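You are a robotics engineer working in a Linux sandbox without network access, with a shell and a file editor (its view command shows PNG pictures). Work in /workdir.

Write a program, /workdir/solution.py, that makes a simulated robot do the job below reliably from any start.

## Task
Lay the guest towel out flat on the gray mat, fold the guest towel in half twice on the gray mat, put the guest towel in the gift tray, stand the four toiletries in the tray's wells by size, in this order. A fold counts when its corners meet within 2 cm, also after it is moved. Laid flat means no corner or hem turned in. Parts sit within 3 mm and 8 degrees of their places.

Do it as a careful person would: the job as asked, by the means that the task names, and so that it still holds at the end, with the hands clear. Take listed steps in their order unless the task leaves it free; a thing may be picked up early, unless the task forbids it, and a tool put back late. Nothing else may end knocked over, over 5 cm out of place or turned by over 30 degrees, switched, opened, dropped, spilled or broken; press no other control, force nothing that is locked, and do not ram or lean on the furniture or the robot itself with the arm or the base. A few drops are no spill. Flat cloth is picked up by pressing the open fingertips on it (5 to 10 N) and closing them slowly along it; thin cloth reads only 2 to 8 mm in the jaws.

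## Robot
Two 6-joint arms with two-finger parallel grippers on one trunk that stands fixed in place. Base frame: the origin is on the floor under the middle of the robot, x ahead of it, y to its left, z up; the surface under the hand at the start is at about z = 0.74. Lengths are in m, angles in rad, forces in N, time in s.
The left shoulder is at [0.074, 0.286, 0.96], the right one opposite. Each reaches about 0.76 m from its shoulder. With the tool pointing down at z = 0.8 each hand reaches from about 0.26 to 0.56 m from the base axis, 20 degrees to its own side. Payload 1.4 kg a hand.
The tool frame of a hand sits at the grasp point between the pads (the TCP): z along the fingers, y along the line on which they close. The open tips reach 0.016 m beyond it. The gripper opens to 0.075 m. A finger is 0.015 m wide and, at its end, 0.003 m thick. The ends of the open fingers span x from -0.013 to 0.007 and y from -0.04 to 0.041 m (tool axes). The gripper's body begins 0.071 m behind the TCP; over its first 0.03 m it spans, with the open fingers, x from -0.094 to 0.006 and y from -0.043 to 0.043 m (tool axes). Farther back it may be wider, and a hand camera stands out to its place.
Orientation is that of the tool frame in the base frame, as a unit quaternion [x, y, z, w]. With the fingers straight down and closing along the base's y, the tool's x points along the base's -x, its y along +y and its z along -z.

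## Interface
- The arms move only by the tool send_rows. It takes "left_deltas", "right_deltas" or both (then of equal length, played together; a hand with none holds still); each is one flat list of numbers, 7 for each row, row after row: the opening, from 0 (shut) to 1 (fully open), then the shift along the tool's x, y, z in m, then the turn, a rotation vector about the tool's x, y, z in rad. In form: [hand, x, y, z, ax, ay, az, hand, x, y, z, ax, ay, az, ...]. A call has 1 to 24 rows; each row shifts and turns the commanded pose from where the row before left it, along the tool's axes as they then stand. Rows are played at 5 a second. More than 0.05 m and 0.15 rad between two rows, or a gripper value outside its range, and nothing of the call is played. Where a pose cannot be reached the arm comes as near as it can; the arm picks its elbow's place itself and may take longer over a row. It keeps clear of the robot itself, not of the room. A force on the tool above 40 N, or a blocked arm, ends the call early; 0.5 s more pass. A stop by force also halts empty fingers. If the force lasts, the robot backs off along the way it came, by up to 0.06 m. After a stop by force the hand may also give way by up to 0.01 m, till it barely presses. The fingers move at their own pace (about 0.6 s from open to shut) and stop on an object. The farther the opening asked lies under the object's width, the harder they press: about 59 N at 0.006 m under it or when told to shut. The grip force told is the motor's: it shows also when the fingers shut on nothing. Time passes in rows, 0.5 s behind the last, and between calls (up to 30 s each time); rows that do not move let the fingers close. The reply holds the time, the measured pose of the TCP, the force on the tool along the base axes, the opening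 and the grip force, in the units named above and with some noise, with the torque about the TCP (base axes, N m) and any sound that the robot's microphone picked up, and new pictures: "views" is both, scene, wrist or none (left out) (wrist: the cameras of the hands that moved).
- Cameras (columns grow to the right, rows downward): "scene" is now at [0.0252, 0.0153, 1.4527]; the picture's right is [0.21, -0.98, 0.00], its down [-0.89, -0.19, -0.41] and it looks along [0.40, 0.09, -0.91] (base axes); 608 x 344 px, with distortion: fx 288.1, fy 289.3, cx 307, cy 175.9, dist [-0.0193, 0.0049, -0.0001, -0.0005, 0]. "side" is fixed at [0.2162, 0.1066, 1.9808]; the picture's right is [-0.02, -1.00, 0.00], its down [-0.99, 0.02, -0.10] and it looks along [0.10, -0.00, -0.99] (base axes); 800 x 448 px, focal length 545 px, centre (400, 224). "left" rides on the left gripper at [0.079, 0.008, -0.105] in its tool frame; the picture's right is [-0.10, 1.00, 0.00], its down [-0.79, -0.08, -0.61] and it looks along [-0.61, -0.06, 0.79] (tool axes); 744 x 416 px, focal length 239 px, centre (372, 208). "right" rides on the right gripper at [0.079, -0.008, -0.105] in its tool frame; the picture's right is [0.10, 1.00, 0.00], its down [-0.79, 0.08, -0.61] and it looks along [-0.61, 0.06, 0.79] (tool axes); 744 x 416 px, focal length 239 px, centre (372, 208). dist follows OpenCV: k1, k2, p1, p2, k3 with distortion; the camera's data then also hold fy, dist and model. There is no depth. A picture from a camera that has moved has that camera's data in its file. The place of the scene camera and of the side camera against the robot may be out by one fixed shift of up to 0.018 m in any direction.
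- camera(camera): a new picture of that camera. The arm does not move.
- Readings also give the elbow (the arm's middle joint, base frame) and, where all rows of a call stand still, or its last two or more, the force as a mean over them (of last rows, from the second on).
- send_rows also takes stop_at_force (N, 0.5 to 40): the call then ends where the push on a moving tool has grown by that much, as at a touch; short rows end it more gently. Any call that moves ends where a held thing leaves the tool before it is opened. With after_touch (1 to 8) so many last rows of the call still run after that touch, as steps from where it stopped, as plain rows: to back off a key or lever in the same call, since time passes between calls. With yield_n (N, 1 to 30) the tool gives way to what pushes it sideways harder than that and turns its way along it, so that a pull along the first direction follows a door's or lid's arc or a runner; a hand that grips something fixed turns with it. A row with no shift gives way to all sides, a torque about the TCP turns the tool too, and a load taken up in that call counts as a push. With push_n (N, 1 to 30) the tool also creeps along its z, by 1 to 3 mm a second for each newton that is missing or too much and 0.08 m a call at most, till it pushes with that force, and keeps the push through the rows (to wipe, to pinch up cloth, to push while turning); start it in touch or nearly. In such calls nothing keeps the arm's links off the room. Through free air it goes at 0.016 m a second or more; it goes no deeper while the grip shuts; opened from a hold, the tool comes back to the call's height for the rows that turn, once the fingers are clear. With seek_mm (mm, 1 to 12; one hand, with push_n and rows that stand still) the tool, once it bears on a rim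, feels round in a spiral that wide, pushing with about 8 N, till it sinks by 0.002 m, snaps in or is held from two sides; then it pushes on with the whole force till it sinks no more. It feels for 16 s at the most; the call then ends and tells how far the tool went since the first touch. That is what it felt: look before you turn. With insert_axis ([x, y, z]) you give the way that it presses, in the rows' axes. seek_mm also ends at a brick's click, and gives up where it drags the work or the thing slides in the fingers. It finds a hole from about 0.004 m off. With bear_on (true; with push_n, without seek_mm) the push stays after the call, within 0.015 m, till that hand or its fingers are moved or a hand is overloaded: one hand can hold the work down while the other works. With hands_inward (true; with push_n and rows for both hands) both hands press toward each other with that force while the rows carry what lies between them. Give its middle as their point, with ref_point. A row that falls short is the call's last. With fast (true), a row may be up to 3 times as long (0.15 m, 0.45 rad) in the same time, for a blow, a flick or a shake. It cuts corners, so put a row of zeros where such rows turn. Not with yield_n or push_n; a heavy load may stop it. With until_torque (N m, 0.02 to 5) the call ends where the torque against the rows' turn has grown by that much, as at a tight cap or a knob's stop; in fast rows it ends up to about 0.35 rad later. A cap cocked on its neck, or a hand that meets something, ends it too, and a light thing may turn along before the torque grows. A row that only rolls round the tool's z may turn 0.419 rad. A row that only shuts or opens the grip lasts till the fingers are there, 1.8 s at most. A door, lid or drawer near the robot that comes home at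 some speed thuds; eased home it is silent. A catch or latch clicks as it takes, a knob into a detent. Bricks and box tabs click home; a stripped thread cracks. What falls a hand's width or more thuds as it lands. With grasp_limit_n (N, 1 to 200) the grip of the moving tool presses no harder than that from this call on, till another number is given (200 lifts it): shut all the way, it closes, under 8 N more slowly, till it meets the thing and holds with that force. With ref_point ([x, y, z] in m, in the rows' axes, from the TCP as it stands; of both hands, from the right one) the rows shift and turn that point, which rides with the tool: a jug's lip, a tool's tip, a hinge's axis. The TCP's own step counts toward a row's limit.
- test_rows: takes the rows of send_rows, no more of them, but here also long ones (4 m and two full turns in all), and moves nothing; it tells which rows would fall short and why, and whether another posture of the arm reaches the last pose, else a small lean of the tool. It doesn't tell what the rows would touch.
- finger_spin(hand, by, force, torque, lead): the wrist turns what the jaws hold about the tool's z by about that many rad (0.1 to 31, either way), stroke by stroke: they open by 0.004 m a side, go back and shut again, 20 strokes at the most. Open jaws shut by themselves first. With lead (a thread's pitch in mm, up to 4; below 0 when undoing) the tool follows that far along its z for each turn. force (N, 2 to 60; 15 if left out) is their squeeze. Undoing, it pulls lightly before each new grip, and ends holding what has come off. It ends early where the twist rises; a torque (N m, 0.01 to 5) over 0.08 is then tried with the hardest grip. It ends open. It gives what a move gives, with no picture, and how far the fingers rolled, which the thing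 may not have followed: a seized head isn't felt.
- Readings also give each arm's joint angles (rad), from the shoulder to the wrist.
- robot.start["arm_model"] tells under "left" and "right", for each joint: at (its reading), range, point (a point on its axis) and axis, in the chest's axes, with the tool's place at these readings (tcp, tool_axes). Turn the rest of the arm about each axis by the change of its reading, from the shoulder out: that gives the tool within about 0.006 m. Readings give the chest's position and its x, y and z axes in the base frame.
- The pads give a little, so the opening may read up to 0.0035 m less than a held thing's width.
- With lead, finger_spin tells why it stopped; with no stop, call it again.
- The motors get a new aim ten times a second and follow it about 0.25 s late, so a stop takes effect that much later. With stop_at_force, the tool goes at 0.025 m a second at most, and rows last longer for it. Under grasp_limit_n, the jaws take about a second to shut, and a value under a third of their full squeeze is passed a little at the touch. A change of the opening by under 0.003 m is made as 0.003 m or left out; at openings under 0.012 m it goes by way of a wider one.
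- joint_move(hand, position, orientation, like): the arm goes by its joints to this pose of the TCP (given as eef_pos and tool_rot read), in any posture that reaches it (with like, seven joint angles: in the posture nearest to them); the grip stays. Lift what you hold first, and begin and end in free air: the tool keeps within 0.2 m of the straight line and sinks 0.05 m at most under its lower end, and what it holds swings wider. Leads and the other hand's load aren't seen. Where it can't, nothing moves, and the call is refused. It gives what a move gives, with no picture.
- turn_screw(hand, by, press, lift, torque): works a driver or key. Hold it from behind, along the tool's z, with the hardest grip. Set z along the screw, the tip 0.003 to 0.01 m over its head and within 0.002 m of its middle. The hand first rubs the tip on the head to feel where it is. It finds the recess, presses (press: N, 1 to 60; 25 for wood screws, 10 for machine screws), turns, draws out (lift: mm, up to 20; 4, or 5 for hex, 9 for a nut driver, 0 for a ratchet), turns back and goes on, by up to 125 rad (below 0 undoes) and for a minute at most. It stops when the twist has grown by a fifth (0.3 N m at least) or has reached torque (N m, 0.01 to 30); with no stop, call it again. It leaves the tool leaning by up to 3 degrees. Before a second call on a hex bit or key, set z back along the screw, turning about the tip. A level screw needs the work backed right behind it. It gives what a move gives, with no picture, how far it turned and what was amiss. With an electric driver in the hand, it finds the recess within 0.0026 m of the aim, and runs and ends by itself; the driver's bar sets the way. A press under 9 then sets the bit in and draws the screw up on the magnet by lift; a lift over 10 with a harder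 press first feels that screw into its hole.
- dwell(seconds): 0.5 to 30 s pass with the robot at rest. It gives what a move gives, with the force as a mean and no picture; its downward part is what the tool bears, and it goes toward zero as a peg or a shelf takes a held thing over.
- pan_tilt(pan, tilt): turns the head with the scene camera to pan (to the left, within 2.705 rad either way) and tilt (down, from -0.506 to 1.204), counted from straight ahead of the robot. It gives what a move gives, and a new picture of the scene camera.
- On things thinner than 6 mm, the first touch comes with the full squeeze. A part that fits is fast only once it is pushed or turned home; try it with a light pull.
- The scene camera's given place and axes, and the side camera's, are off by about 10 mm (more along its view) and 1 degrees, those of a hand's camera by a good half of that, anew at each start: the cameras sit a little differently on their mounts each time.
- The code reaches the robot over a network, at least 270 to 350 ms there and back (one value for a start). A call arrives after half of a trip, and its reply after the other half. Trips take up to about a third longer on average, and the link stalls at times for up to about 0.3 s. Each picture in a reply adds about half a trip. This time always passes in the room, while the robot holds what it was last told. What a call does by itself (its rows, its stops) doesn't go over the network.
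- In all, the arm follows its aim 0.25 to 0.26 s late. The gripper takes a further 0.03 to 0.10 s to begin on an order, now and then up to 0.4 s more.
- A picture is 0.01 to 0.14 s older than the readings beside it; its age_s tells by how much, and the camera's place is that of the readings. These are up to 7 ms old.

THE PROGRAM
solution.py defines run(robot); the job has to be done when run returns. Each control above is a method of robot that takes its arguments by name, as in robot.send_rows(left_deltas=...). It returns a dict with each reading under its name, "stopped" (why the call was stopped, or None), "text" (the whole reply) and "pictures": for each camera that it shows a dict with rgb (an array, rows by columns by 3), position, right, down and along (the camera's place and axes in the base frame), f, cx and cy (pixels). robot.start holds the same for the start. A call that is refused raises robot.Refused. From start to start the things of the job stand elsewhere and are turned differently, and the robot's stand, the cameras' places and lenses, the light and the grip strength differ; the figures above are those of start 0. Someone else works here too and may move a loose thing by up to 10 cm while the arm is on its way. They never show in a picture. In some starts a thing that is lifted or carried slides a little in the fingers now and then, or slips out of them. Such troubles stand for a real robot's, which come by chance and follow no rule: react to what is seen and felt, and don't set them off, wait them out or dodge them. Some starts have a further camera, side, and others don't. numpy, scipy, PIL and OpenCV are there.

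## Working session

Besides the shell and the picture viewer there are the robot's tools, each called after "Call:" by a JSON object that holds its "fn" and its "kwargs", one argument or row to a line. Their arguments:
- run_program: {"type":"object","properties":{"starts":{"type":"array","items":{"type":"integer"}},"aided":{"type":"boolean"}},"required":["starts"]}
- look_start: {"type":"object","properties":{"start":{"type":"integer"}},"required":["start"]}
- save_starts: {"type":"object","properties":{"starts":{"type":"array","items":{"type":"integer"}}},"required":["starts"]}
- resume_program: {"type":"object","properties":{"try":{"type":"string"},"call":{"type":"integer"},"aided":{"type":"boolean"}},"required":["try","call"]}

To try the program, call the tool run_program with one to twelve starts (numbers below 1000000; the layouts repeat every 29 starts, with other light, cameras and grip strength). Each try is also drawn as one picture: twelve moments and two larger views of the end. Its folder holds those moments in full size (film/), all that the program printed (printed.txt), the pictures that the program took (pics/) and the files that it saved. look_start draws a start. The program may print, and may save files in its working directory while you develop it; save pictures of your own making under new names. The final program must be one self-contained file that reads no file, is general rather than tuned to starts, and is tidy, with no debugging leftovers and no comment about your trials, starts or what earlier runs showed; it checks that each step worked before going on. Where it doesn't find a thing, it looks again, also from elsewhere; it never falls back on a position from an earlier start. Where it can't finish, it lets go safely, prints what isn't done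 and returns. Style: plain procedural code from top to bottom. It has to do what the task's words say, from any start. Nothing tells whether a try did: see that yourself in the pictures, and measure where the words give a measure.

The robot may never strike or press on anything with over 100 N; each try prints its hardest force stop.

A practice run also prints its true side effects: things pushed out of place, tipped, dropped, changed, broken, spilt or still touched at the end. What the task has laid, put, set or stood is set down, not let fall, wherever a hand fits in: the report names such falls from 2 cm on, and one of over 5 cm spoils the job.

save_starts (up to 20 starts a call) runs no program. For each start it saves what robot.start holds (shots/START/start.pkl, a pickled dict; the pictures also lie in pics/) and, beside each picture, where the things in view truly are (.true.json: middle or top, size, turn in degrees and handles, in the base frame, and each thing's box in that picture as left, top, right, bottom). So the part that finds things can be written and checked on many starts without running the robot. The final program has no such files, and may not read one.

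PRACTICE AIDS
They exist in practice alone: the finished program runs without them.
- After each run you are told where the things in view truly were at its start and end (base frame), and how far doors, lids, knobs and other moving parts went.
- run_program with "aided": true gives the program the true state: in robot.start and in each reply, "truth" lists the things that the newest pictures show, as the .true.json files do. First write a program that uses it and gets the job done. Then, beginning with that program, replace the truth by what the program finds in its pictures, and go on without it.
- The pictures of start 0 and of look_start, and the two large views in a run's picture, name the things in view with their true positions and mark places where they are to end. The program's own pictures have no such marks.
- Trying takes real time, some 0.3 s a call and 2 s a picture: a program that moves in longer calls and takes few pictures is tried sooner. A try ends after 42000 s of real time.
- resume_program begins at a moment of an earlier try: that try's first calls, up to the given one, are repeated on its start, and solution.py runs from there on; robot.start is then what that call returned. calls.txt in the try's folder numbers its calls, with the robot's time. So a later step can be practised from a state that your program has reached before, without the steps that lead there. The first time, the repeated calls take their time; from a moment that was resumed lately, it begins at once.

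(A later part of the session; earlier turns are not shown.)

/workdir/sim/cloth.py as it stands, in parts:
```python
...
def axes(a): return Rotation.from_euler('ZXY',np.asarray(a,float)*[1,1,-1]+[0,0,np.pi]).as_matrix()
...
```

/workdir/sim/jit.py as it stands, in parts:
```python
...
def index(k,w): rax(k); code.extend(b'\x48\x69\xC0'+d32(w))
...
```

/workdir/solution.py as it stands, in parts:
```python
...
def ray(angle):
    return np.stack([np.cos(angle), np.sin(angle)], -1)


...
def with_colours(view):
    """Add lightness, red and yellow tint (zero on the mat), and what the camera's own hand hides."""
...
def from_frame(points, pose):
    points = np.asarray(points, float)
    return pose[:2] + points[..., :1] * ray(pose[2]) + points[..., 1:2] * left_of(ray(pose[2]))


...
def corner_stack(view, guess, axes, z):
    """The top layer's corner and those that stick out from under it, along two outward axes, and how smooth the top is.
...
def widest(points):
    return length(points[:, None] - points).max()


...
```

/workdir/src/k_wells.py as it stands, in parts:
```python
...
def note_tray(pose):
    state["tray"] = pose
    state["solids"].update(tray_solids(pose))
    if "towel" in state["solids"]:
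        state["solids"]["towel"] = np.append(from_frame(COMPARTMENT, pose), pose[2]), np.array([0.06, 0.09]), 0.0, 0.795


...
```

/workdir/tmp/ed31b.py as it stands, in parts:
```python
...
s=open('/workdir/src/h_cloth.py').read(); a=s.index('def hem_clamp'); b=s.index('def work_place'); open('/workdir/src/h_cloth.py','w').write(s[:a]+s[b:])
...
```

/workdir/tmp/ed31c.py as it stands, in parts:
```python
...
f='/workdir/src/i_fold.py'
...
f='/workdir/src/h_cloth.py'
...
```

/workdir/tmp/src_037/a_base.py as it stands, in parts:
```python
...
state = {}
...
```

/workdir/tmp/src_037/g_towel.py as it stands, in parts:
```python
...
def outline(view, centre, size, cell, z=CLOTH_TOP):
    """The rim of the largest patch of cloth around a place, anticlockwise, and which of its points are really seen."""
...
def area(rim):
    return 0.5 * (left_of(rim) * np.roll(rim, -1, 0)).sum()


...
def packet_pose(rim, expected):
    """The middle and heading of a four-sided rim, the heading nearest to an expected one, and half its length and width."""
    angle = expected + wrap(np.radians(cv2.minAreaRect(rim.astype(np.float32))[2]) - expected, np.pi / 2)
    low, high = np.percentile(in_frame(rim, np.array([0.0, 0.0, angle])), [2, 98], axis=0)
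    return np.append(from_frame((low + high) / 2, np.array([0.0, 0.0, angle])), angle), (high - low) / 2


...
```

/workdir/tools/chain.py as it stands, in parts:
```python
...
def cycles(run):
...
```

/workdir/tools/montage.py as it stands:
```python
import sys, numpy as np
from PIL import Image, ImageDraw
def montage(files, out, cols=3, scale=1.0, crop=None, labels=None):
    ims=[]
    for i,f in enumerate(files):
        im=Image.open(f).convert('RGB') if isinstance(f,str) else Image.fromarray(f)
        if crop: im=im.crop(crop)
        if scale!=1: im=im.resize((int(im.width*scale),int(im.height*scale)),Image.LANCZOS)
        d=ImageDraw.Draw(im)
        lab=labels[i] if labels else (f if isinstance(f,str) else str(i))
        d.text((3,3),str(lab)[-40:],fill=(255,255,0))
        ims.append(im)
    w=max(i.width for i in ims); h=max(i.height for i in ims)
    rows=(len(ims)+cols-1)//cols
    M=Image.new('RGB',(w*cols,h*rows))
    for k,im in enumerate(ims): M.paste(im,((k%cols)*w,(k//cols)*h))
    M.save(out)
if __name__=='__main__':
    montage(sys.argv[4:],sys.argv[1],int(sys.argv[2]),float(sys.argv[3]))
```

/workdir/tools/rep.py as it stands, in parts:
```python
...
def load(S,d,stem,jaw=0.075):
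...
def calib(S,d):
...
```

```bash
cd /workdir; for s in 4524 4554 4585 4615 4650 4682 4713 4743 4809 4839 4871; do f=$(ls -d runs/036_start$s*)/log.txt; echo "== $s layout $((s%29))"; grep -E "\] (survey|landings|handy|plan [0-9]|carry|hanging|closed|slide|lies)" $f | grep -A9 -m1 landings | cut -c1-210| grep -v survey | head -9; done; cat tools/fake.py | head -70
```

```text
== 4524 layout 0
[540] landings [(0.66, 'left', 1, 0.75, 3.19), (38.41, 'left', -1, 0.75, 3.19), (13.96, 'right', 1, 0.3, 3.19), (1.1, 'right', -1, 0.7, 3.19)]
[540] plan 0.69 0.66
[540] carry left 1 [0.1206 0.     0.    ] [-1.5243  0.      0.    ] 0.75 0.75 [ 0.4105 -0.0634  3.1881]
[560] closed left [-0.0052  0.0058  0.0004] 0.0195 [2.9, -5.1, 2.2]
[563] hanging 0.0149
[586] lies [-0.0182  0.0071] -0.19253939902194794 [0.0111 0.038 ] [ 0.0133 -0.0158]
[586] slide right 0.44 [ 0.429  -0.0697] [-0.0269  0.0001] 0.0 [0.5754 0.     0.    ] [0.5754 0.     0.    ]
[601] lies [-0.0126  0.0078] -0.1371875931354687 [0.0111 0.036 ] [ 0.0153 -0.0078]
== 4554 layout 1
[712] landings [(0.23, 'left', 1, 0.7, 3.19), (18.95, 'left', -1, 0.3, 6.33), (26.27, 'right', 1, 0.75, 3.19), (1.0, 'right', -1, 0.75, 3.19)]
[712] plan 0.25 0.23
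[712] carry left 1 [0.0907 0.     0.    ] [-1.5251  0.      0.    ] 0.7 0.45 [0.4073 0.0609 3.1873]
[733] closed left [-0.0041  0.0033  0.0022] 0.0204 [-2.8, 0.4, 4.3]
[736] hanging 0.0184
[758] lies [-0.0138  0.0075] -0.10443419669517695 [0.0147 0.0445] [ 0.0194 -0.0044]
[758] slide left 0.44 [0.4214 0.0541] [-0.0244  0.0001] 0.0 [-0.614  0.     0.   ] [-0.614  0.     0.   ]
[774] lies [-0.0105  0.0067] -0.10809804056485284 [0.0147 0.0347] [ 0.0187 -0.0026]
== 4585 layout 3
[442] landings [(0.65, 'left', 1, 0.7, 3.24), (33.8, 'left', -1, 0.3, 6.39), (1.52, 'right', 1, 0.75, 3.24), (1.03, 'right', -1, 0.75, 3.24)]
[442] plan 0.68 0.65
[442] carry left 1 [0.1067 0.     0.    ] [-1.468  0.     0.   ] 0.7 0.75 [ 0.4562 -0.0016  3.2444]
[462] closed left [-0.0059  0.0069 -0.0009] 0.019 [5.9, -5.5, 1.1]
[466] hanging 0.0137
[488] lies [-0.0157  0.0066] -0.24473237898767763 [0.0072 0.0349] [ 0.0096 -0.0133]
[488] slide left 0.59 [ 0.4725 -0.0066] [-0.0241 -0.0013] 0.0 [-0.6547  0.      0.08  ] [-0.6547  0.      0.08  ]
[504] lies [-0.0118  0.008 ] -0.20504249031390032 [0.006  0.0317] [ 0.01   -0.0113]
== 4615 layout 4
[489] landings [(28.14, 'left', 1, 0.35, 1.66), (0.91, 'left', -1, 0.75, 1.66), (0.22, 'right', 1, 0.75, -1.48), (17.53, 'right', -1, 0.3, 1.66)]
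[489] plan 20.72 0.22
[489] handy (np.float64(1.2718965164778848), array([ 0.3651,  0.2688, -3.6152]))
[489] slide left 0.31 [0.3735 0.2776] [-0.0084 -0.0088] -2.235554601606706 [1.0311 0.     0.    ] [-1.2045  0.      0.    ]
[508] landings [(28.7, 'left', 1, 0.3, 1.66), (0.91, 'left', -1, 0.75, 1.66), (0.21, 'right', 1, 0.75, -1.48), (17.69, 'right', -1, 0.3, 1.66)]
[508] plan 1.28 0.21
[508] carry left -1 [ 1.2406 -0.05    0.    ] [0.0879 0.     0.    ] 0.75 0.45 [ 0.3992 -0.0128  1.6587]
[552] closed left [-0.0017 -0.0045  0.0098] 0.0078 [5.1, 3.9, 3.0]
[591] closed left [-0.0003  0.003   0.0022] 0.0025 [-2.3, 0.3, 6.9]
== 4650 layout 10
[322] landings [(43.6, 'left', 1, 0.3, 4.72), (1.06, 'left', -1, 0.75, 1.58), (1.22, 'right', 1, 0.75, 4.72), (36.37, 'right', -1, 0.75, 4.72)]
[322] plan 34.94 1.06
[322] handy (np.float64(1.3844662636385225), array([ 0.3957,  0.3534, -3.6185]))
[322] slide left 0.32 [0.3817 0.3335] [0.014  0.0199] -2.034497741392723 [1.148 0.    0.   ] [-0.8865  0.      0.    ]
[342] landings [(43.71, 'left', 1, 0.3, 4.72), (1.06, 'left', -1, 0.75, 1.58), (1.22, 'right', 1, 0.75, 4.72), (36.28, 'right', -1, 0.75, 4.72)]
[342] plan 1.18 1.06
[342] carry left -1 [1.2847 0.     0.    ] [0.0043 0.     0.    ] 0.75 0.45 [0.5156 0.0544 1.5751]
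[369] landings [(41.72, 'left', 1, 0.3, 4.72), (1.06, 'left', -1, 0.75, 1.58), (1.23, 'right', 1, 0.75, 4.72), (35.66, 'right', -1, 0.75, 4.72)]
[369] plan 1.19 1.06
== 4682 layout 13
[894] landings [(0.8, 'left', 1, 0.7, 3.19), (28.45, 'left', -1, 0.3, 6.33), (17.92, 'right', 1, 0.7, 3.19), (1.17, 'right', -1, 0.7, 3.19)]
[894] plan 0.82 0.8
[894] carry left 1 [0. 0. 0.] [-1.521  0.     0.   ] 0.7 1.1 [ 0.4039 -0.0167  3.1914]
[914] closed left [-0.0044  0.0039  0.0009] 0.019 [2.0, -3.3, 3.2]
[917] hanging 0.016
[939] lies [-0.0111  0.0021] -0.15877823775264588 [0.003  0.0289] [ 0.019  -0.0013]
== 4713 layout 15
[987] landings [(0.9, 'left', 1, 0.7, 3.19), (15.27, 'left', -1, 0.75, 3.19), (13.07, 'right', 1, 0.75, 3.19), (1.69, 'right', -1, 0.7, 3.19)]
[987] plan 14.81 0.9
[987] handy (np.float64(1.0089687171830592), array([ 0.396 ,  0.3249, -1.5706]))
[987] slide left 0.35 [0.4078 0.2667] [-0.0118  0.0583] 0.44258297915363576 [-0.2321  0.      0.    ] [0.2105 0.     0.    ]
[1005] landings [(0.91, 'left', 1, 0.7, 3.19), (15.42, 'left', -1, 0.75, 3.19), (12.26, 'right', 1, 0.75, 3.19), (1.69, 'right', -1, 0.7, 3.19)]
[1005] plan 0.92 0.91
[1005] carry left 1 [0. 0. 0.] [-1.5188  0.      0.    ] 0.7 1.1 [0.5089 0.0835 3.1935]
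[1025] closed left [-0.0056  0.0048  0.0015] 0.0185 [7.3, -5.0, 0.0]
[1028] hanging 0.0119
== 4743 layout 16
[239] landings [(26.26, 'left', 1, 0.75, 1.65), (1.54, 'left', -1, 0.75, 1.65), (1.4, 'right', 1, 0.75, 4.79), (23.72, 'right', -1, 0.3, 1.65)]
[239] plan 13.85 1.4
[239] handy (np.float64(1.9093903674444608), array([ 0.3653,  0.2667, -3.6155]))
[239] slide left 0.27 [0.3297 0.2755] [ 0.0357 -0.0089] -2.044675057354878 [0.9227 0.     0.    ] [-1.122  0.     0.   ]
[259] landings [(26.24, 'left', 1, 0.75, 1.65), (1.54, 'left', -1, 0.75, 1.65), (1.4, 'right', 1, 0.75, 4.79), (23.78, 'right', -1, 0.3, 1.65)]
[259] plan 1.68 1.4
[259] carry left -1 [1.1965 0.     0.    ] [0.0773 0.     0.    ] 0.75 0.45 [ 0.5378 -0.1108  1.6481]
== 4809 layout 24
[258] landings [(0.66, 'left', 1, 0.7, 3.19), (15.86, 'left', -1, 0.75, 3.19), (27.58, 'right', 1, 0.65, 3.19), (1.55, 'right', -1, 0.7, 3.19)]
[258] plan 0.67 0.66
[258] carry left 1 [0.1107 0.     0.    ] [-1.5202  0.      0.    ] 0.7 1.1 [0.4521 0.1028 3.1921]
[280] closed left [-0.0009  0.0049 -0.0001] 0.0199 [-6.4, 1.2, 4.4]
[283] hanging 0.0193
[305] lies [-0.0091  0.0099] -0.14746425086392279 [0.0058 0.0261] [ 0.0081 -0.0021]
== 4839 layout 25
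[590] landings [(13.36, 'left', 1, 0.75, 2.05), (1.05, 'left', -1, 0.75, 2.05), (31.3, 'right', 1, 0.3, 5.19), (34.55, 'right', -1, 0.3, 2.05)]
[590] plan 13.36 1.05
[590] handy (np.float64(1.3684892854117754), array([ 0.3654,  0.3473, -3.6164]))
[590] slide left 0.29 [0.3476 0.3412] [0.0178 0.006 ] -2.0593468507668056 [1.1776 0.     0.    ] [-0.8817  0.      0.    ]
[610] landings [(13.55, 'left', 1, 0.75, 2.05), (1.05, 'left', -1, 0.75, 2.05), (29.76, 'right', 1, 0.3, 5.19), (35.51, 'right', -1, 0.3, 2.05)]
[610] plan 1.16 1.05
[610] carry left -1 [1.1659 0.     0.    ] [0.475 0.    0.   ] 0.75 0.45 [0.5002 0.042  2.0457]
[630] closed left [-0.0005 -0.0037  0.002 ] 0.0202 [-0.1, 0.0, 3.1]
[633] hanging 0.0176
== 4871 layout 28
[1101] landings [(47.33, 'left', 1, 0.3, 4.56), (1.1, 'left', -1, 0.75, 1.42), (0.6, 'right', 1, 0.75, 4.56), (30.74, 'right', -1, 0.75, 4.56)]
[1101] plan 24.6 0.6
[1101] handy (np.float64(1.4466480811866944), array([ 0.365 ,  0.3273, -3.6124]))
[1101] slide left 0.28 [0.344  0.3124] [0.0209 0.0149] -2.1040358242779393 [1.1184 0.     0.    ] [-0.9857  0.      0.    ]
[1120] landings [(46.39, 'left', 1, 0.3, 4.56), (1.11, 'left', -1, 0.75, 1.42), (0.59, 'right', 1, 0.75, 4.56), (30.63, 'right', -1, 0.75, 4.56)]
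[1120] plan 1.22 0.59
[1120] carry left -1 [1.1825 0.     0.    ] [-0.1521  0.      0.    ] 0.75 0.45 [0.4955 0.0108 1.4187]
[1164] closed left [0.0069 0.0048 0.007 ] 0.0048 [0.0, 0.2, 3.2]
[1212] closed left [-0.0044 -0.0014  0.0026] 0.0054 [2.2, 2.8, 3.5]
# offline smoke test: flat-shaded pictures, perfect arms, towel follows a script
import sys,pickle,numpy as np,os,json,importlib.util,cv2,copy,time
sys.path.insert(0,'/workdir/tools')
import viz
from scipy.spatial.transform import Rotation as Rot
class Fake:
    class Refused(Exception): pass
    def __init__(s,n,mod):
        s.start=pickle.load(open(f'/workdir/shots/{n%29}/start.pkl','rb')); s.m=mod; s.T=viz.truth(n)
        s.start['truth']=list(s.T.values()); s.r=dict(s.start); s.k=0; s.mount={}; s.releases=0; s.held=False; s.shut=False
        for h in('left','right'):
            p,R=s.pose(s.start,h); q=s.start['pictures'][h]; s.mount[h]=R.T@(np.array(q['position'])-p),R.T@np.column_stack([q['right'],q['down'],q['along']])
        s.head=dict(s.start['pictures']['scene']); s.mat=np.array(s.T['gray mat_top']['top'][:2])
    def pose(s,r,h): return np.array(r[h+'_eef_pos']),Rot.from_quat(r[h+'_tool_rot']).as_matrix()
    def latch(s):
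        e=s.m.state.get('expect'); g=s.m.ground; cur=getattr(s,'pk',None)
        if e is not None and (getattr(s,'rel',4)!=s.releases or g(e[:2])==s.m.MAT_TOP and (cur is None or g(cur[:2])==s.m.MAT_TOP)): s.pk=e; s.rel=s.releases
        return getattr(s,'pk',None)
    def towel(s):
        k=s.releases-1; m=s.m; f=lambda P:m.from_frame(np.array(P),m.state['place'])
        if k<0:
            e=pickle.load(open('/workdir/tmp/rims.pkl','rb'))[0]; o=s.mat-[0.371,0.19]; return e[4][:,:2]+o,e[2][::3]+o
        if k==0: P=f([[0.06,0.15],[0.06,-0.18],[0.3,-0.06],[0.31,0.15]]); return P[[3,0,1,2]],P
        if k==1 and s.held and s.r['left_eef_pos'][2]>0.79 and s.r['right_eef_pos'][2]>0.79 and s.r['left_grip_width']<0.01 and s.r['right_grip_width']<0.01: P=f([[0.02,0.188],[0.02,-0.188],[0.155,-0.188],[0.155,0.188]])
        elif k==1: P=f([[0,0.188],[0,-0.188],[0.258,-0.188],[0.258,0.188]])
        elif k==2: P=f([[0.02,0.188],[0.02,-0.188],[0.15,-0.188],[0.15,0.188]])
        elif s.latch() is not None: P=m.from_frame(np.array([[.098,.068],[-.098,.068],[-.098,-.068],[.098,-.068]]),s.latch())
        else: P=f((np.array([[0.025,0.188],[0.025,0.005],[0.155,0.005],[0.155,0.188]])-[0,0.0])*[1,-1])[::-1]
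        return P,P
    def render(s,name,r):
        q=dict(s.head if name=='scene' else s.start['pictures'][name])
        if name!='scene':
            p,R=s.pose(r,name); cp,cR=s.mount[name]; A=R@cR; q.update(position=p+R@cp,right=A[:,0],down=A[:,1],along=A[:,2])
        q={k:(np.array(v) if isinstance(v,list) else v) for k,v in q.items()}
        if q.get('dist') is None: q.pop('dist',None)
        im=np.zeros_like(q['rgb']); im[:]=(200,155,105)
        def poly(P,col):
            P=np.concatenate([np.linspace(a,b,20) for a,b in zip(P,np.roll(P,-1,0))]); uv=viz.proj(q,P)-0.5; uv=np.clip(uv[np.isfinite(uv).all(1)],-9000,9000)
            if len(uv)>2: cv2.fillPoly(im,[np.round(uv*16).astype(np.int32)],col,cv2.LINE_AA,4)
        poly(viz.rect(s.mat,[0.4,0.9],0,0.7413)[::30],(150,150,150))
        b=s.T['black prep board']; poly(viz.rect(b['centre'],b['size'],b['yaw'],0.75)[::30],(70,70,72))
        b=s.T['gift tray']; poly(viz.rect(b['centre'],b['size'],b['yaw'],0.774)[::30],(105,80,70))
        P=s.towel()[1]; poly(np.c_[P,np.full(len(P),0.745 if s.releases<4 else s.m.ground(P.mean(0))+0.015)],(160,135,200))
        if name!='scene':
            for side in(1,-1):
                uv=viz.proj(q,p+s.m.finger_points(r[name+'_grip_width']+0.002,side)@R.T)-0.5; cv2.fillConvexPoly(im,cv2.convexHull(np.round(uv).astype(np.int32)),(35,35,35))
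        q['rgb']=im; return q
    def done(s,r,cams):
        r['pictures']={c:s.render(c,r) for c in cams}; t=copy.deepcopy(s.start['truth'])
        for x in t:
            if x['name']=='guest towel': x['own_corners']=np.c_[s.towel()[0],np.full(4,0.743)].tolist(); x['lies_open']=1.0 if s.releases==2 else 0.4
        r['truth']=t; s.r=r; return r
    def pan_tilt(s,pan,tilt):
        a=np.array([np.cos(pan)*np.cos(tilt),np.sin(pan)*np.cos(tilt),-np.sin(tilt)]); r=np.array([np.sin(pan),-np.cos(pan),0])
        s.head.update(along=a,right=r,down=np.cross(a,r)); return s.done(dict(s.r),['scene'])
    def camera(s,camera): return s.done(dict(s.r),[camera])
    def send_rows(s,**k):
        r=dict(s.r); lim=3 if k.get('fast') else 1; s.k+=1; hs=[h for h in('left','right') if h+'_deltas' in k]; r['stopped']=None; r['text']=''
        for h in hs:
            p,R=s.pose(r,h)
            rows=np.array(k[h+'_deltas']).reshape(-1,7); assert 1<=len(rows)<=24
            bad=9;room=9
            for row in rows:
                assert np.linalg.norm(row[1:4])<=0.05*lim+1e-9 and np.linalg.norm(row[4:])<=0.15*lim+1e-9
                p=p+R@row[1:4];R=R@Rot.from_rotvec(row[4:]).as_matrix()
                bad=min(bad,s.m.reach_margin(h,p,R)); room=min(room,s.m.clearance(p+s.m.hand_points(h,row[0]*0.075)@R.T).min())
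            if bad<0 or room<-0.009: print('  call',s.k,h,'margin',round(float(bad),3),'room',round(float(room),3),p.round(3),s.m.joint_angles(h,p,R)[0].round(1))
            if 'push_n' in k: A=R@np.array(k.get('insert_axis',[0,0,1.])); p=p+A*(s.m.ground(p[:2])+0.0032-p[2]-0.016*R[2,2])/A[2]; s.held=True; r[h+'_ft_force']=[0,0,10]
            r[h+'_eef_pos']=p.tolist();r[h+'_tool_rot']=Rot.from_matrix(R).as_quat().tolist();r[h+'_grip_width']=max(0.005,row[0]*0.075)
        if s.held and 'push_n' not in k and row[0]>0.1 and all(r[h+'_grip_width']>0.01 for h in('left','right')) and s.shut: s.held=False; s.releases+=1
```

```bash
cd /workdir; cat > tmp/t2.py <<'EOF'
import sys; sys.path[:0]=['/workdir','/workdir/tools']
import numpy as np, solution as S, rep, glob,os
from montage import montage
np.set_printoptions(precision=4,suppress=True,linewidth=200)
ims=[];labs=[]
for d0 in sorted(glob.glob('runs/037_start*')):
    d=d0+'/pics'
    if '10120' in d: continue
    ok=rep.calib(S,d); S.note_tray(S.state['tray'])
    t=[int(l.split()[1]) for l in open(d0+'/printed.txt') if 'is: done' in l][0]
    calls=[l.split() for l in open(d0+'/calls.txt')]
    ncam=sum(c[3] in('camera','pan_tilt') for c in calls if float(c[1])<=t+.6)
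    fs=sorted(f[:-4] for f in os.listdir(d) if f.endswith('.png')); sc=[f for f in fs if f.endswith('scene')]
    # the peek is the wrist picture right after a scene picture with the towel in the tray
    st=sc[ncam]; v=rep.load(S,d,st)
    rim,_=S.outline(v,S.state['tray'][:2],0.25,0.001,.7565+.012)
    pose,half=S.packet_pose(rim,S.state['tray'][2]+np.pi/2)
    print(d0[-5:],st,half*200,S.area(rim)*1e4)
    k=fs.index(st); ims.append(f'{d}/{fs[k+1]}.png'); labs.append(d0[-5:]+' '+fs[k+1])
montage(ims,'tmp/v.png',3,0.85,labels=labs)
EOF
python tmp/t2.py
```

```text
10000 516_scene [19.6758 13.5472] 250.91500000000315
10012 166_scene [20.0165 14.1191] 262.0099999999994
10024 191_scene [18.8582 14.2833] 250.20499999999925
10036 212_scene [19.6324 13.7151] 248.58000000000052
10048 322_scene [18.9905 13.9388] 250.30499999999984
10060 801_scene [19.9058 13.8919] 260.8950000000002
10072 164_scene [20.3202 13.7024] 258.4350000000008
10084 169_scene [20.2268 14.6865] 270.9350000000016
10096 355_scene [19.3289 14.2802] 257.0649999999988
10108 172_scene [19.8   15.314] 256.9600000000003
10132 166_scene [20.5295 14.3678] 268.44500000000005
```

View /workdir/tmp/v.png

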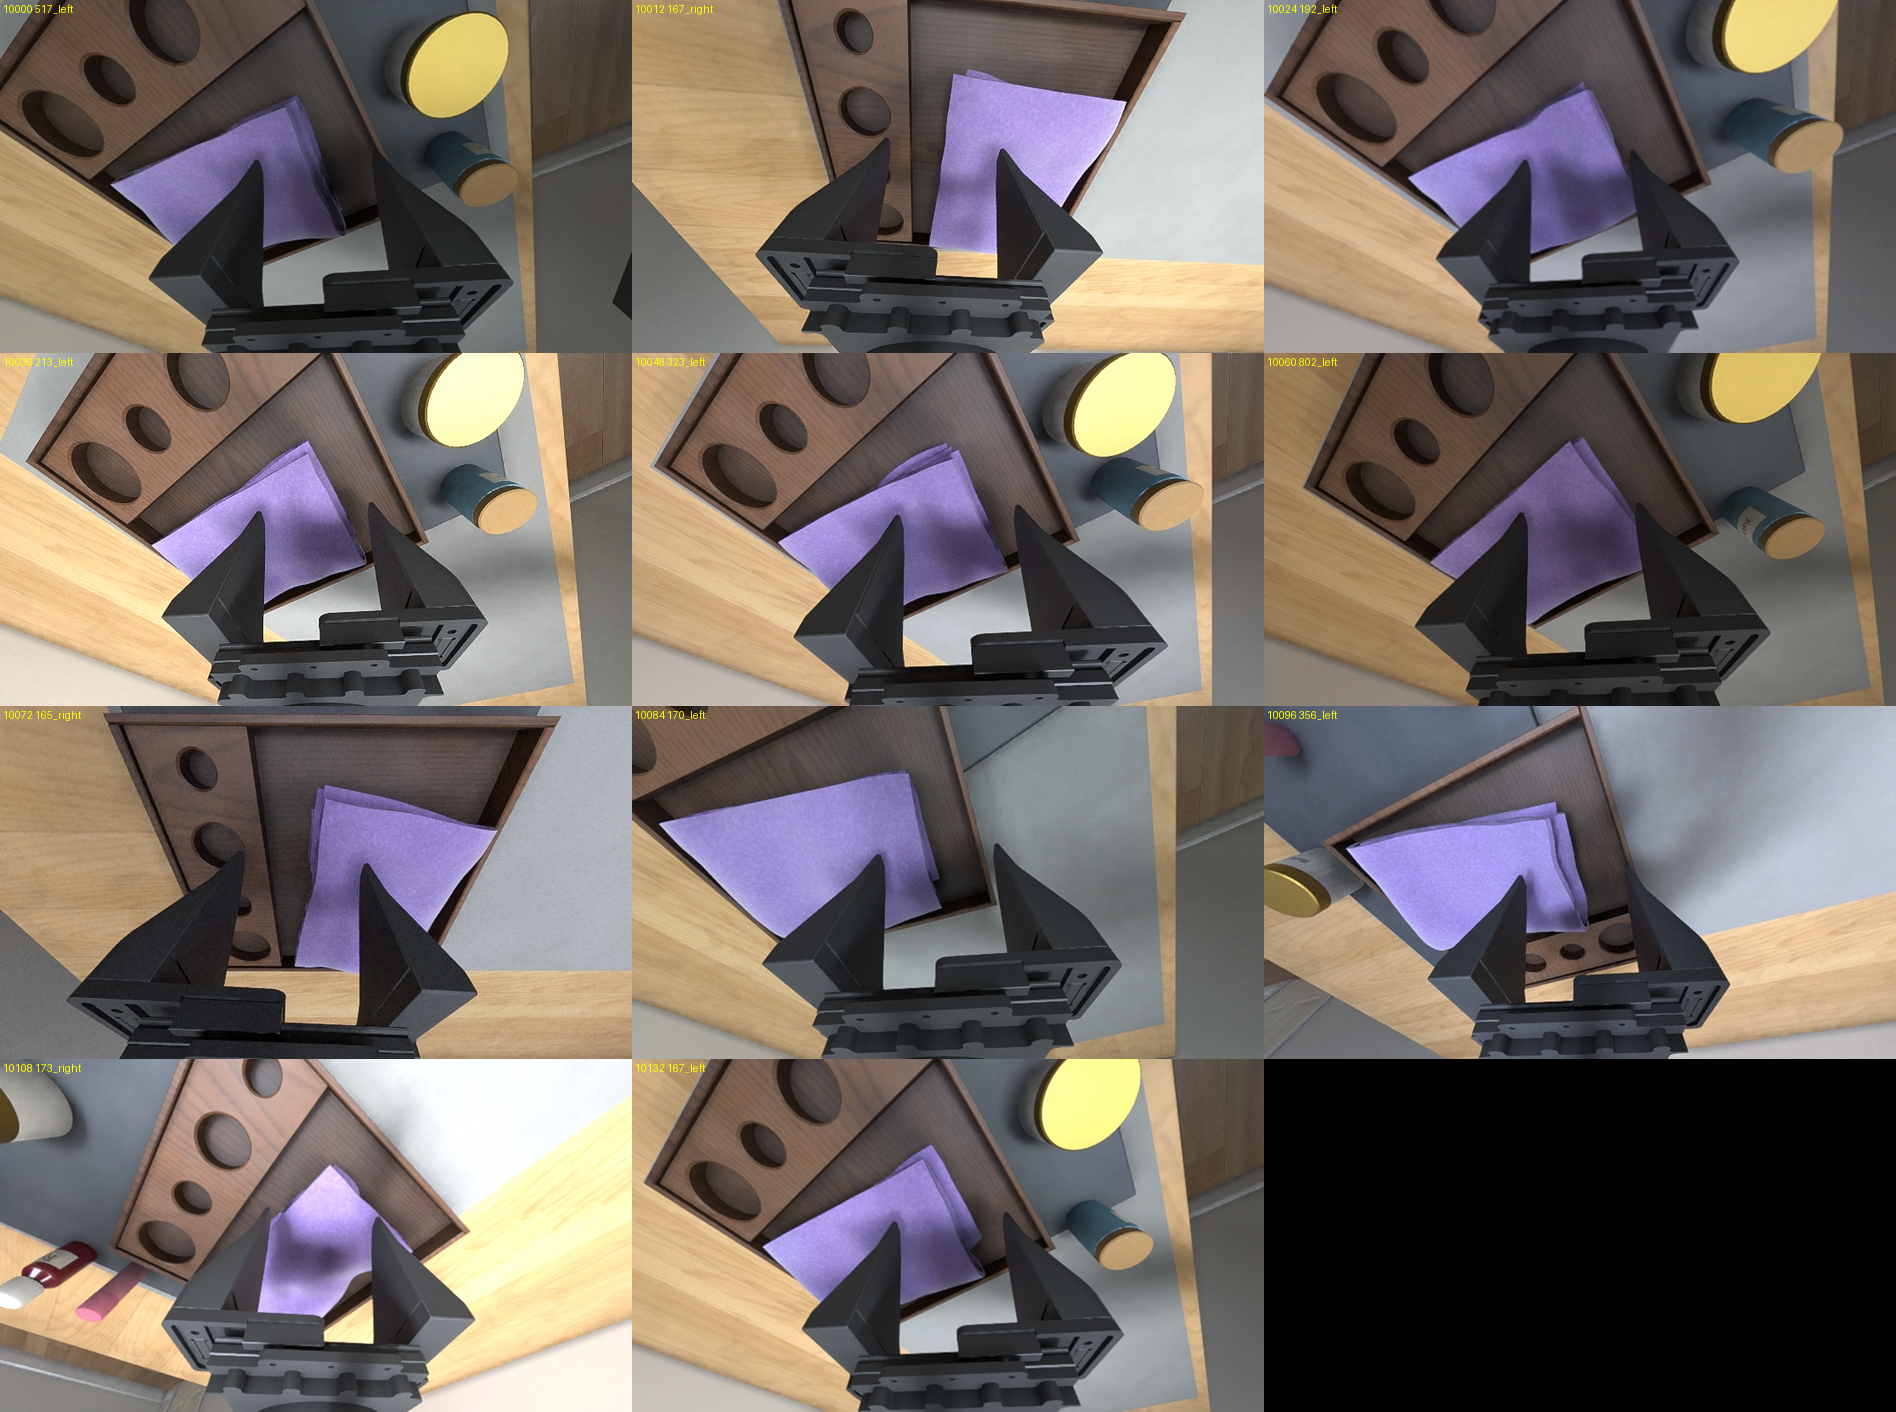

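```bash
cd /workdir; cat > tmp/g3.py <<'EOF'
import sys,pickle,numpy as np
sys.path[:0]=['/workdir','/workdir/tools']
import solution as S, chain
np.set_printoptions(precision=2,suppress=True,linewidth=200)
R=pickle.load(open('tmp/geo2.pkl','rb'))
for tags in (('fold2','stroke','slide'),('tray','nudge')):
    x=np.array([[S.area(r['rim'])/4/r['hw'].prod(),S.widest(r['o'])] for r in R if r['tag'] in tags]); x=x[np.argsort(x[:,0])]; print(tags,np.percentile(x[:,0],[5,25,50,75]),x[:12].T)
D=np.load('tmp/mc.npz')['D']; D=D[D[:,2]<2.5]; print(D.mean(0),D.std(0)); print(np.corrcoef(D.T))
C=[c for r in('032','033','034','035','036') for c in chain.cycles(r)]
for a,b in(('fold2','slide'),('tray','nudge')):
    X=np.array([(c['st'][b]['o']-c['st'].get('stroke' if b=='slide' and 'stroke' in c['st'] and c['st']['stroke']['t']<c['st'][b]['t'] else a)['o']).T.ravel() for c in C if a in c['st'] and b in c['st'] and (b=='nudge' or c['run']=='036')])
    print(b,len(X),np.median(X,0),X.mean(0),X.std(0))
# top-corner bias and outer candidates against truth, for packets
E=[]
for r in R:
    if 'peek' in r and r['run'][:3] in('035','036'):
        from PIL import Image
        S.state.update(cast=r['cast']); v=S.with_colours({**r['peek'],'rgb':np.array(Image.open(r['pfile']).convert('RGB'))})
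        pose,half=r['pose']; axes=S.ray(pose[2]+np.array([0,np.pi/2])); f=S.corner_stack(v,S.from_frame(half,pose),axes,r['floor']+.018)
        if f is None: continue
        o=(r['c'][:,:2]-r['c'][3,:2])@axes.T*100; s=(f[0]-f[0][0])*100
        d=s[1:,None]-o; k=np.linalg.norm(d,axis=-1).argmin(1); e=d[np.arange(len(k)),k]
        ap=o[:,None]-s
        E.append([r['floor']>.75,*e[-1],np.linalg.norm(e,axis=1).max(),ap.max(-1).min(-1).max(),f[1],k[-1]])
E=np.array(E)
for t in(0,1):
    e=E[(E[:,0]==t)&(E[:,5]>.8)]; print(t,len(e),(E[:,0]==t).sum(),'outer err',np.median(e[:,1:3],0),1.48*np.median(abs(e[:,1:3]-np.median(e[:,1:3],0)),0),'\n unexplained',np.sort(e[:,3]),'\n unseen',np.sort(e[:,4]))
EOF
python tmp/g3.py
```

```text
('fold2', 'stroke', 'slide') [0.91 0.92 0.94 0.95] [[0.81 0.83 0.88 0.9  0.9  0.9  0.91 0.91 0.91 0.91 0.91 0.91]
 [4.64 3.31 5.26 2.02 2.71 2.71 2.06 3.01 1.7  3.11 2.22 1.86]]
('tray', 'nudge') [0.89 0.91 0.92 0.93] [[0.86 0.88 0.88 0.89 0.89 0.89 0.9  0.9  0.9  0.9  0.9  0.9 ]
 [2.35 2.24 3.18 2.83 2.25 2.27 2.65 1.7  2.4  2.06 2.31 2.4 ]]
[0.79 0.56 0.95 0.3  0.45 1.07] [0.28 0.23 0.41 0.41 0.38 0.5 ]
[[ 1.    0.67  0.3  -0.39 -0.1  -0.25]
 [ 0.67  1.    0.56 -0.38 -0.17 -0.29]
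 [ 0.3   0.56  1.   -0.23 -0.07 -0.14]
 [-0.39 -0.38 -0.23  1.    0.81  0.77]
 [-0.1  -0.17 -0.07  0.81  1.    0.86]
 [-0.25 -0.29 -0.14  0.77  0.86  1.  ]]
slide 12 [ 0.1   0.14  0.11 -0.2  -0.2  -0.34] [ 0.12  0.09  0.11 -0.15 -0.18 -0.25] [0.1  0.2  0.2  0.11 0.19 0.3 ]
nudge 30 [ 0.02  0.   -0.    0.   -0.03 -0.05] [ 0.07  0.04  0.01 -0.07 -0.05 -0.05] [0.15 0.2  0.34 0.2  0.14 0.13]
0 48 49 outer err [ 0.11 -0.04] [0.23 0.15] 
 unexplained [0.08 0.08 0.1  0.1  0.1  0.12 0.13 0.14 0.14 0.15 0.15 0.16 0.17 0.17 0.17 0.18 0.18 0.21 0.21 0.21 0.21 0.22 0.23 0.23 0.23 0.24 0.26 0.26 0.29 0.32 0.32 0.33 0.33 0.33 0.33 0.34 0.35 0.36 0.38
 0.38 0.39 0.44 0.63 0.65 0.83 0.89 1.06 3.89] 
 unseen [-0.41 -0.17 -0.1  -0.08 -0.07 -0.06 -0.05 -0.05 -0.03 -0.02 -0.    0.    0.    0.    0.02  0.02  0.03  0.04  0.06  0.06  0.06  0.06  0.07  0.07  0.08  0.1   0.11  0.11  0.13  0.13  0.15  0.17  0.19
  0.2   0.21  0.22  0.25  0.27  0.3   0.31  0.34  0.35  0.38  0.42  0.48  0.54  0.62  1.33]
1 21 21 outer err [ 0.11 -0.06] [0.26 0.06] 
 unexplained [0.01 0.07 0.08 0.14 0.21 0.22 0.23 0.26 0.26 0.3  0.3  0.3  0.31 0.32 0.33 0.35 0.37 0.37 0.39 0.41 0.53] 
 unseen [-0.33 -0.03 -0.01  0.    0.02  0.03  0.03  0.05  0.06  0.06  0.06  0.08  0.08  0.1   0.1   0.15  0.17  0.24  0.24  0.27  0.48]
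```

```bash
cd /workdir; wc -l src/*.py; cat src/l_main.py
```

```text
   140 src/a_base.py
   121 src/b_move.py
   229 src/c_see.py
   147 src/d_survey.py
    76 src/dev.py
    87 src/e_tray.py
   155 src/f_hand.py
   214 src/g_towel.py
   657 src/h_cloth.py
   252 src/i_fold.py
   139 src/j_things.py
   342 src/k_wells.py
   190 src/l_main.py
    80 src/x10.py
    23 src/x11.py
    65 src/x12.py
    52 src/x13.py
    49 src/x14.py
    58 src/x15.py
   100 src/x16.py
    36 src/x17.py
    28 src/x18.py
    40 src/x19.py
   107 src/x2.py
    28 src/x20.py
    28 src/x21.py
    20 src/x22.py
    63 src/x3.py
    69 src/x4.py
    21 src/x5.py
    33 src/x6.py
    37 src/x7.py
    13 src/x8.py
    25 src/x9.py
    25 src/xp.py
  3749 total


# ---------------------------------------------------------------- the job

def look_around():
    """Learn how the robot stands, and where mat, tray, board and toiletries are; returns whether the mat and the tray showed."""
    if not any(survey() and state["tray"] is not None for _ in range(3)):
        return False
    note_tray(state["tray"])
    for view in other_views():
        board = find_board(view, state["tray"])
        if board is not None:
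            state["solids"]["board"] = board, BOARD_HALF, 0.0, BOARD_TOP
            break
    return True


def folded_outline(size, facing, thick):
    """The folded towel's rim, pose and half size, and whether it is a rectangle of about this size."""
    rim, _ = towel_outline(thick)
    pose, half = packet_pose(rim, facing)
    log("packet", pose, half, round(area(rim) / (4 * half.prod()), 2))
    return rim, pose, half, np.abs(half - size).max() < 0.016 and area(rim) > 3.3 * half.prod()


def stack_span(stack):
    """How far apart the corners that a look has shown lie; a top layer that isn't smooth may hide more."""
    return np.inf if stack is None or stack[1] < 0.8 else widest(stack[0])


def packet_stack(pose, half):
    return peek_at_stack(from_frame(half, pose), ray(pose[2] + np.array([0, np.pi / 2])), ground(pose[:2]) + 0.018)


def packet_home():
    """The pose at which the left hand opens the folded towel best."""
    place = state["place"]
    return np.append(from_frame([0.085, max(0.29 - place[1], -0.07)], place), place[2] - np.pi / 2)


def push_packet(pose, goal):
    if slide(pose[:2], goal[:2] - pose[:2], wrap(goal[2] - pose[2])):
        state["open"] = goal[2]; state["expect"] = goal


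def fold_once(lies):
    """Lay the towel flat and fold it in half. Like the steps that follow, this returns how the towel then lies."""
    take_stock(set())
    state["place"] = work_place()
    rim = lay_flat(lies)
    log("FLAT" if rim is not None else "NOT FLAT")
    return "anyhow" if rim is None else "halved" if first_fold(rim) else "unhandy"


def fold_again():
    """Push the strip to where the left hand folds it best, check its corners, and fold it a second time."""
    place = state["place"]
    for pushed in (False, True):
        rim, _, _, regular = folded_outline(STRIP_HALF, place[2] - np.pi / 2, 0.008)
        dev_strip()
        near_left, near_right, far_right, far_left = corners = corners_of(rim)
        state["corners"] = far_left
        if not regular:
            return "askew"
        spare = MAT[1] - 0.012 - in_frame(corners, state["mat"])[:, 1].max()
        leftward = np.clip(max(0.2 - far_right[1], 0.06 - room_around(corners).min()), 0, 0.12)
        shift = from_frame([np.clip(-in_frame(near_left, place)[0], -0.04, 0.03), min(leftward, spare)], place) - place[:2]
        if pushed or length(shift) < 0.025:
            break
        slide((near_left + far_left) / 2 + unit(far_right - far_left) * 0.06, shift)
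    along = unit(far_right - far_left)
    for near, far, outward in ((near_right, far_right, along), (near_left, far_left, -along)) if spent() < 0.75 else ():
        stack = peek_at_stack(far, np.array([left_of(along), outward]), MAT_TOP + 0.009)
        log("STRIP", round(length(far - near), 4), round(stack_span(stack), 4))
        if length(far - near) > 0.134 or stack is not None and stack_span(stack) > MEET:
            return "askew"
    state["open"] = heading(along)
    return "folded" if second_fold(rim) else "halved"


def check_fold():
    """See whether the corners meet on the mat; a top layer that falls short is first stroked out."""
    for stroked in (False, True):
        _, pose, half, regular = folded_outline(PACKET_HALF, state["open"], 0.016)
        tw("after stroke" if stroked else "fold2")
        state["corners"] = from_frame(half, pose)
        if not regular:
            return "halved"
        stack = packet_stack(pose, half)
        log("FOLD", round(stack_span(stack), 4), stack)
        if stack_span(stack) < MEET + 0.0005 or spent() > 0.75:
            return "ready"
        if stroked or stack_span(stack) > 0.04 or stack[0][0, 0] > stack[0][:, 0].max() - 0.012:
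            break
        stroke("left", from_frame(half - [0.12, 0.028], pose), from_frame(half - [-0.005, 0.028], pose), 0.027)
    return "askew"


def put_in_tray():
    """Carry the folded towel into the tray; where it lies awkwardly for that, it is first pushed and turned on the mat."""
    take_stock(set())
    for pushed in (False, True):
        rim, pose, half, regular = folded_outline(PACKET_HALF, state["open"], 0.016)
        if not regular:
            return "anyhow"
        if pushed: tw("after slide")
        options = landings(half, tray_poses(half), FLOOR)
        cost, hand, grip, end = plan_carry(pose, half, options)
        log("plan", round(cost, 2), round(options[0][0], 2))
        goal, better = (pose, cost) if pushed or cost < options[0][0] + 0.8 else handy_pose(pose, half, options)
        if better > cost - 0.4:
            break
        push_packet(pose, goal)
    state["expect"] = end["pose"]
    log("carry", hand, grip["side"], grip["turn"], end["turn"], end["cant"], end["slope"], end["pose"])
    if cost > 16 or not take({hand: grip}, rim, 10):
        return "folded"
    return "in the tray" if carry_packet(hand, grip, end) else "anyhow"


def check_in_tray():
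    """See whether the towel lies within the tray's compartment with its corners together; if they aren't, take it out again."""
    for pushed in (False, True):
        rim, pose, half, regular = folded_outline(PACKET_HALF, state["open"], 0.016)
        tw("after nudge" if pushed else "after tray")
        if not regular or ground(pose[:2]) < FLOOR:
            return "anyhow"
        local = in_frame(rim, state["tray"]) - COMPARTMENT
        low, high = np.percentile(local, [2, 98], axis=0)
        log("lies", in_frame(pose, state["expect"]), wrap(pose[2] - state["expect"][2]), low + COMPARTMENT_HALF, COMPARTMENT_HALF - high)
        out = np.maximum(high, -low) > COMPARTMENT_HALF + 0.004
        if pushed or not out.any():
            break
        slide(pose[:2], from_frame(-out.astype(float) * (low + high) / 2, state["tray"]) - state["tray"][:2])
    stack = packet_stack(pose, half)
    log("TRAY", round(stack_span(stack), 4), stack)
    if stack_span(stack) < MEET and state["whole"]:
        return "done"
    if spent() > 0.75:
        return "uneven"
    goals = [packet_home() + change for change in ([0, 0, 0], [0.04, 0, -np.pi / 2], [0.04, -0.06, -np.pi / 2])]
    goals = [goal for goal in goals if room_around(goal[:2]) > 0.11] or goals[:1]
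    cost, hand, grip, end = plan_carry(pose, half, landings(half, goals, MAT_TOP))
    state["expect"] = end["pose"]
    state["corners"] = from_frame(half, end["pose"])
    state["whole"] = False
    log("carry", hand, grip["side"], grip["turn"], end["turn"], end["cant"], end["slope"], end["pose"])
    if cost < 16 and not take({hand: grip}, rim, 10):
        return "in the tray"
    return "askew" if cost < 16 and carry_packet(hand, grip, end) else "anyhow"


def fold_towel():
    """Work the towel from step to step, going back where one hasn't worked; returns how it lies in the end."""
    steps = {"halved": fold_again, "folded": check_fold, "ready": put_in_tray, "in the tray": check_in_tray}
    lies, passed = "heaped", []
    while lies not in ("done", "uneven") and spent() < 1:
        if lies in steps and passed.count(lies) < 3:
            passed.append(lies)
            lies = steps[lies]()
        else:
            lies, passed = fold_once("askew" if lies in steps else lies), []
        log("STATE", lies)
        let_go()
    return lies


def do_job():
    """Do the steps in their order; returns what isn't done."""
    if not look_around():
        return "the mat or the tray wasn't found, so nothing is done"
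    state["berth"] = 0.015
    lies = fold_towel()
    if lies not in ("done", "uneven"):
        return "the towel isn't folded and in the tray, and the toiletries aren't in their wells"
    state["berth"], state["solids"]["towel"] = 0.0, None
    note_tray(state["tray"])
    undone = [f"the {name} isn't in its well" for name in stand_toiletries()]
    return ", ".join(["the folded towel's corners don't meet"] * (lies == "uneven") + undone)


def run(robot):
    begin(robot)
    try:
        undone = do_job()
    except (robot.Refused, LookupError) as trouble:
        undone = f"the job was given up ({trouble})"
    let_go()
    park(HANDS)
    print("Not done: " + undone if undone else "Done.")
```

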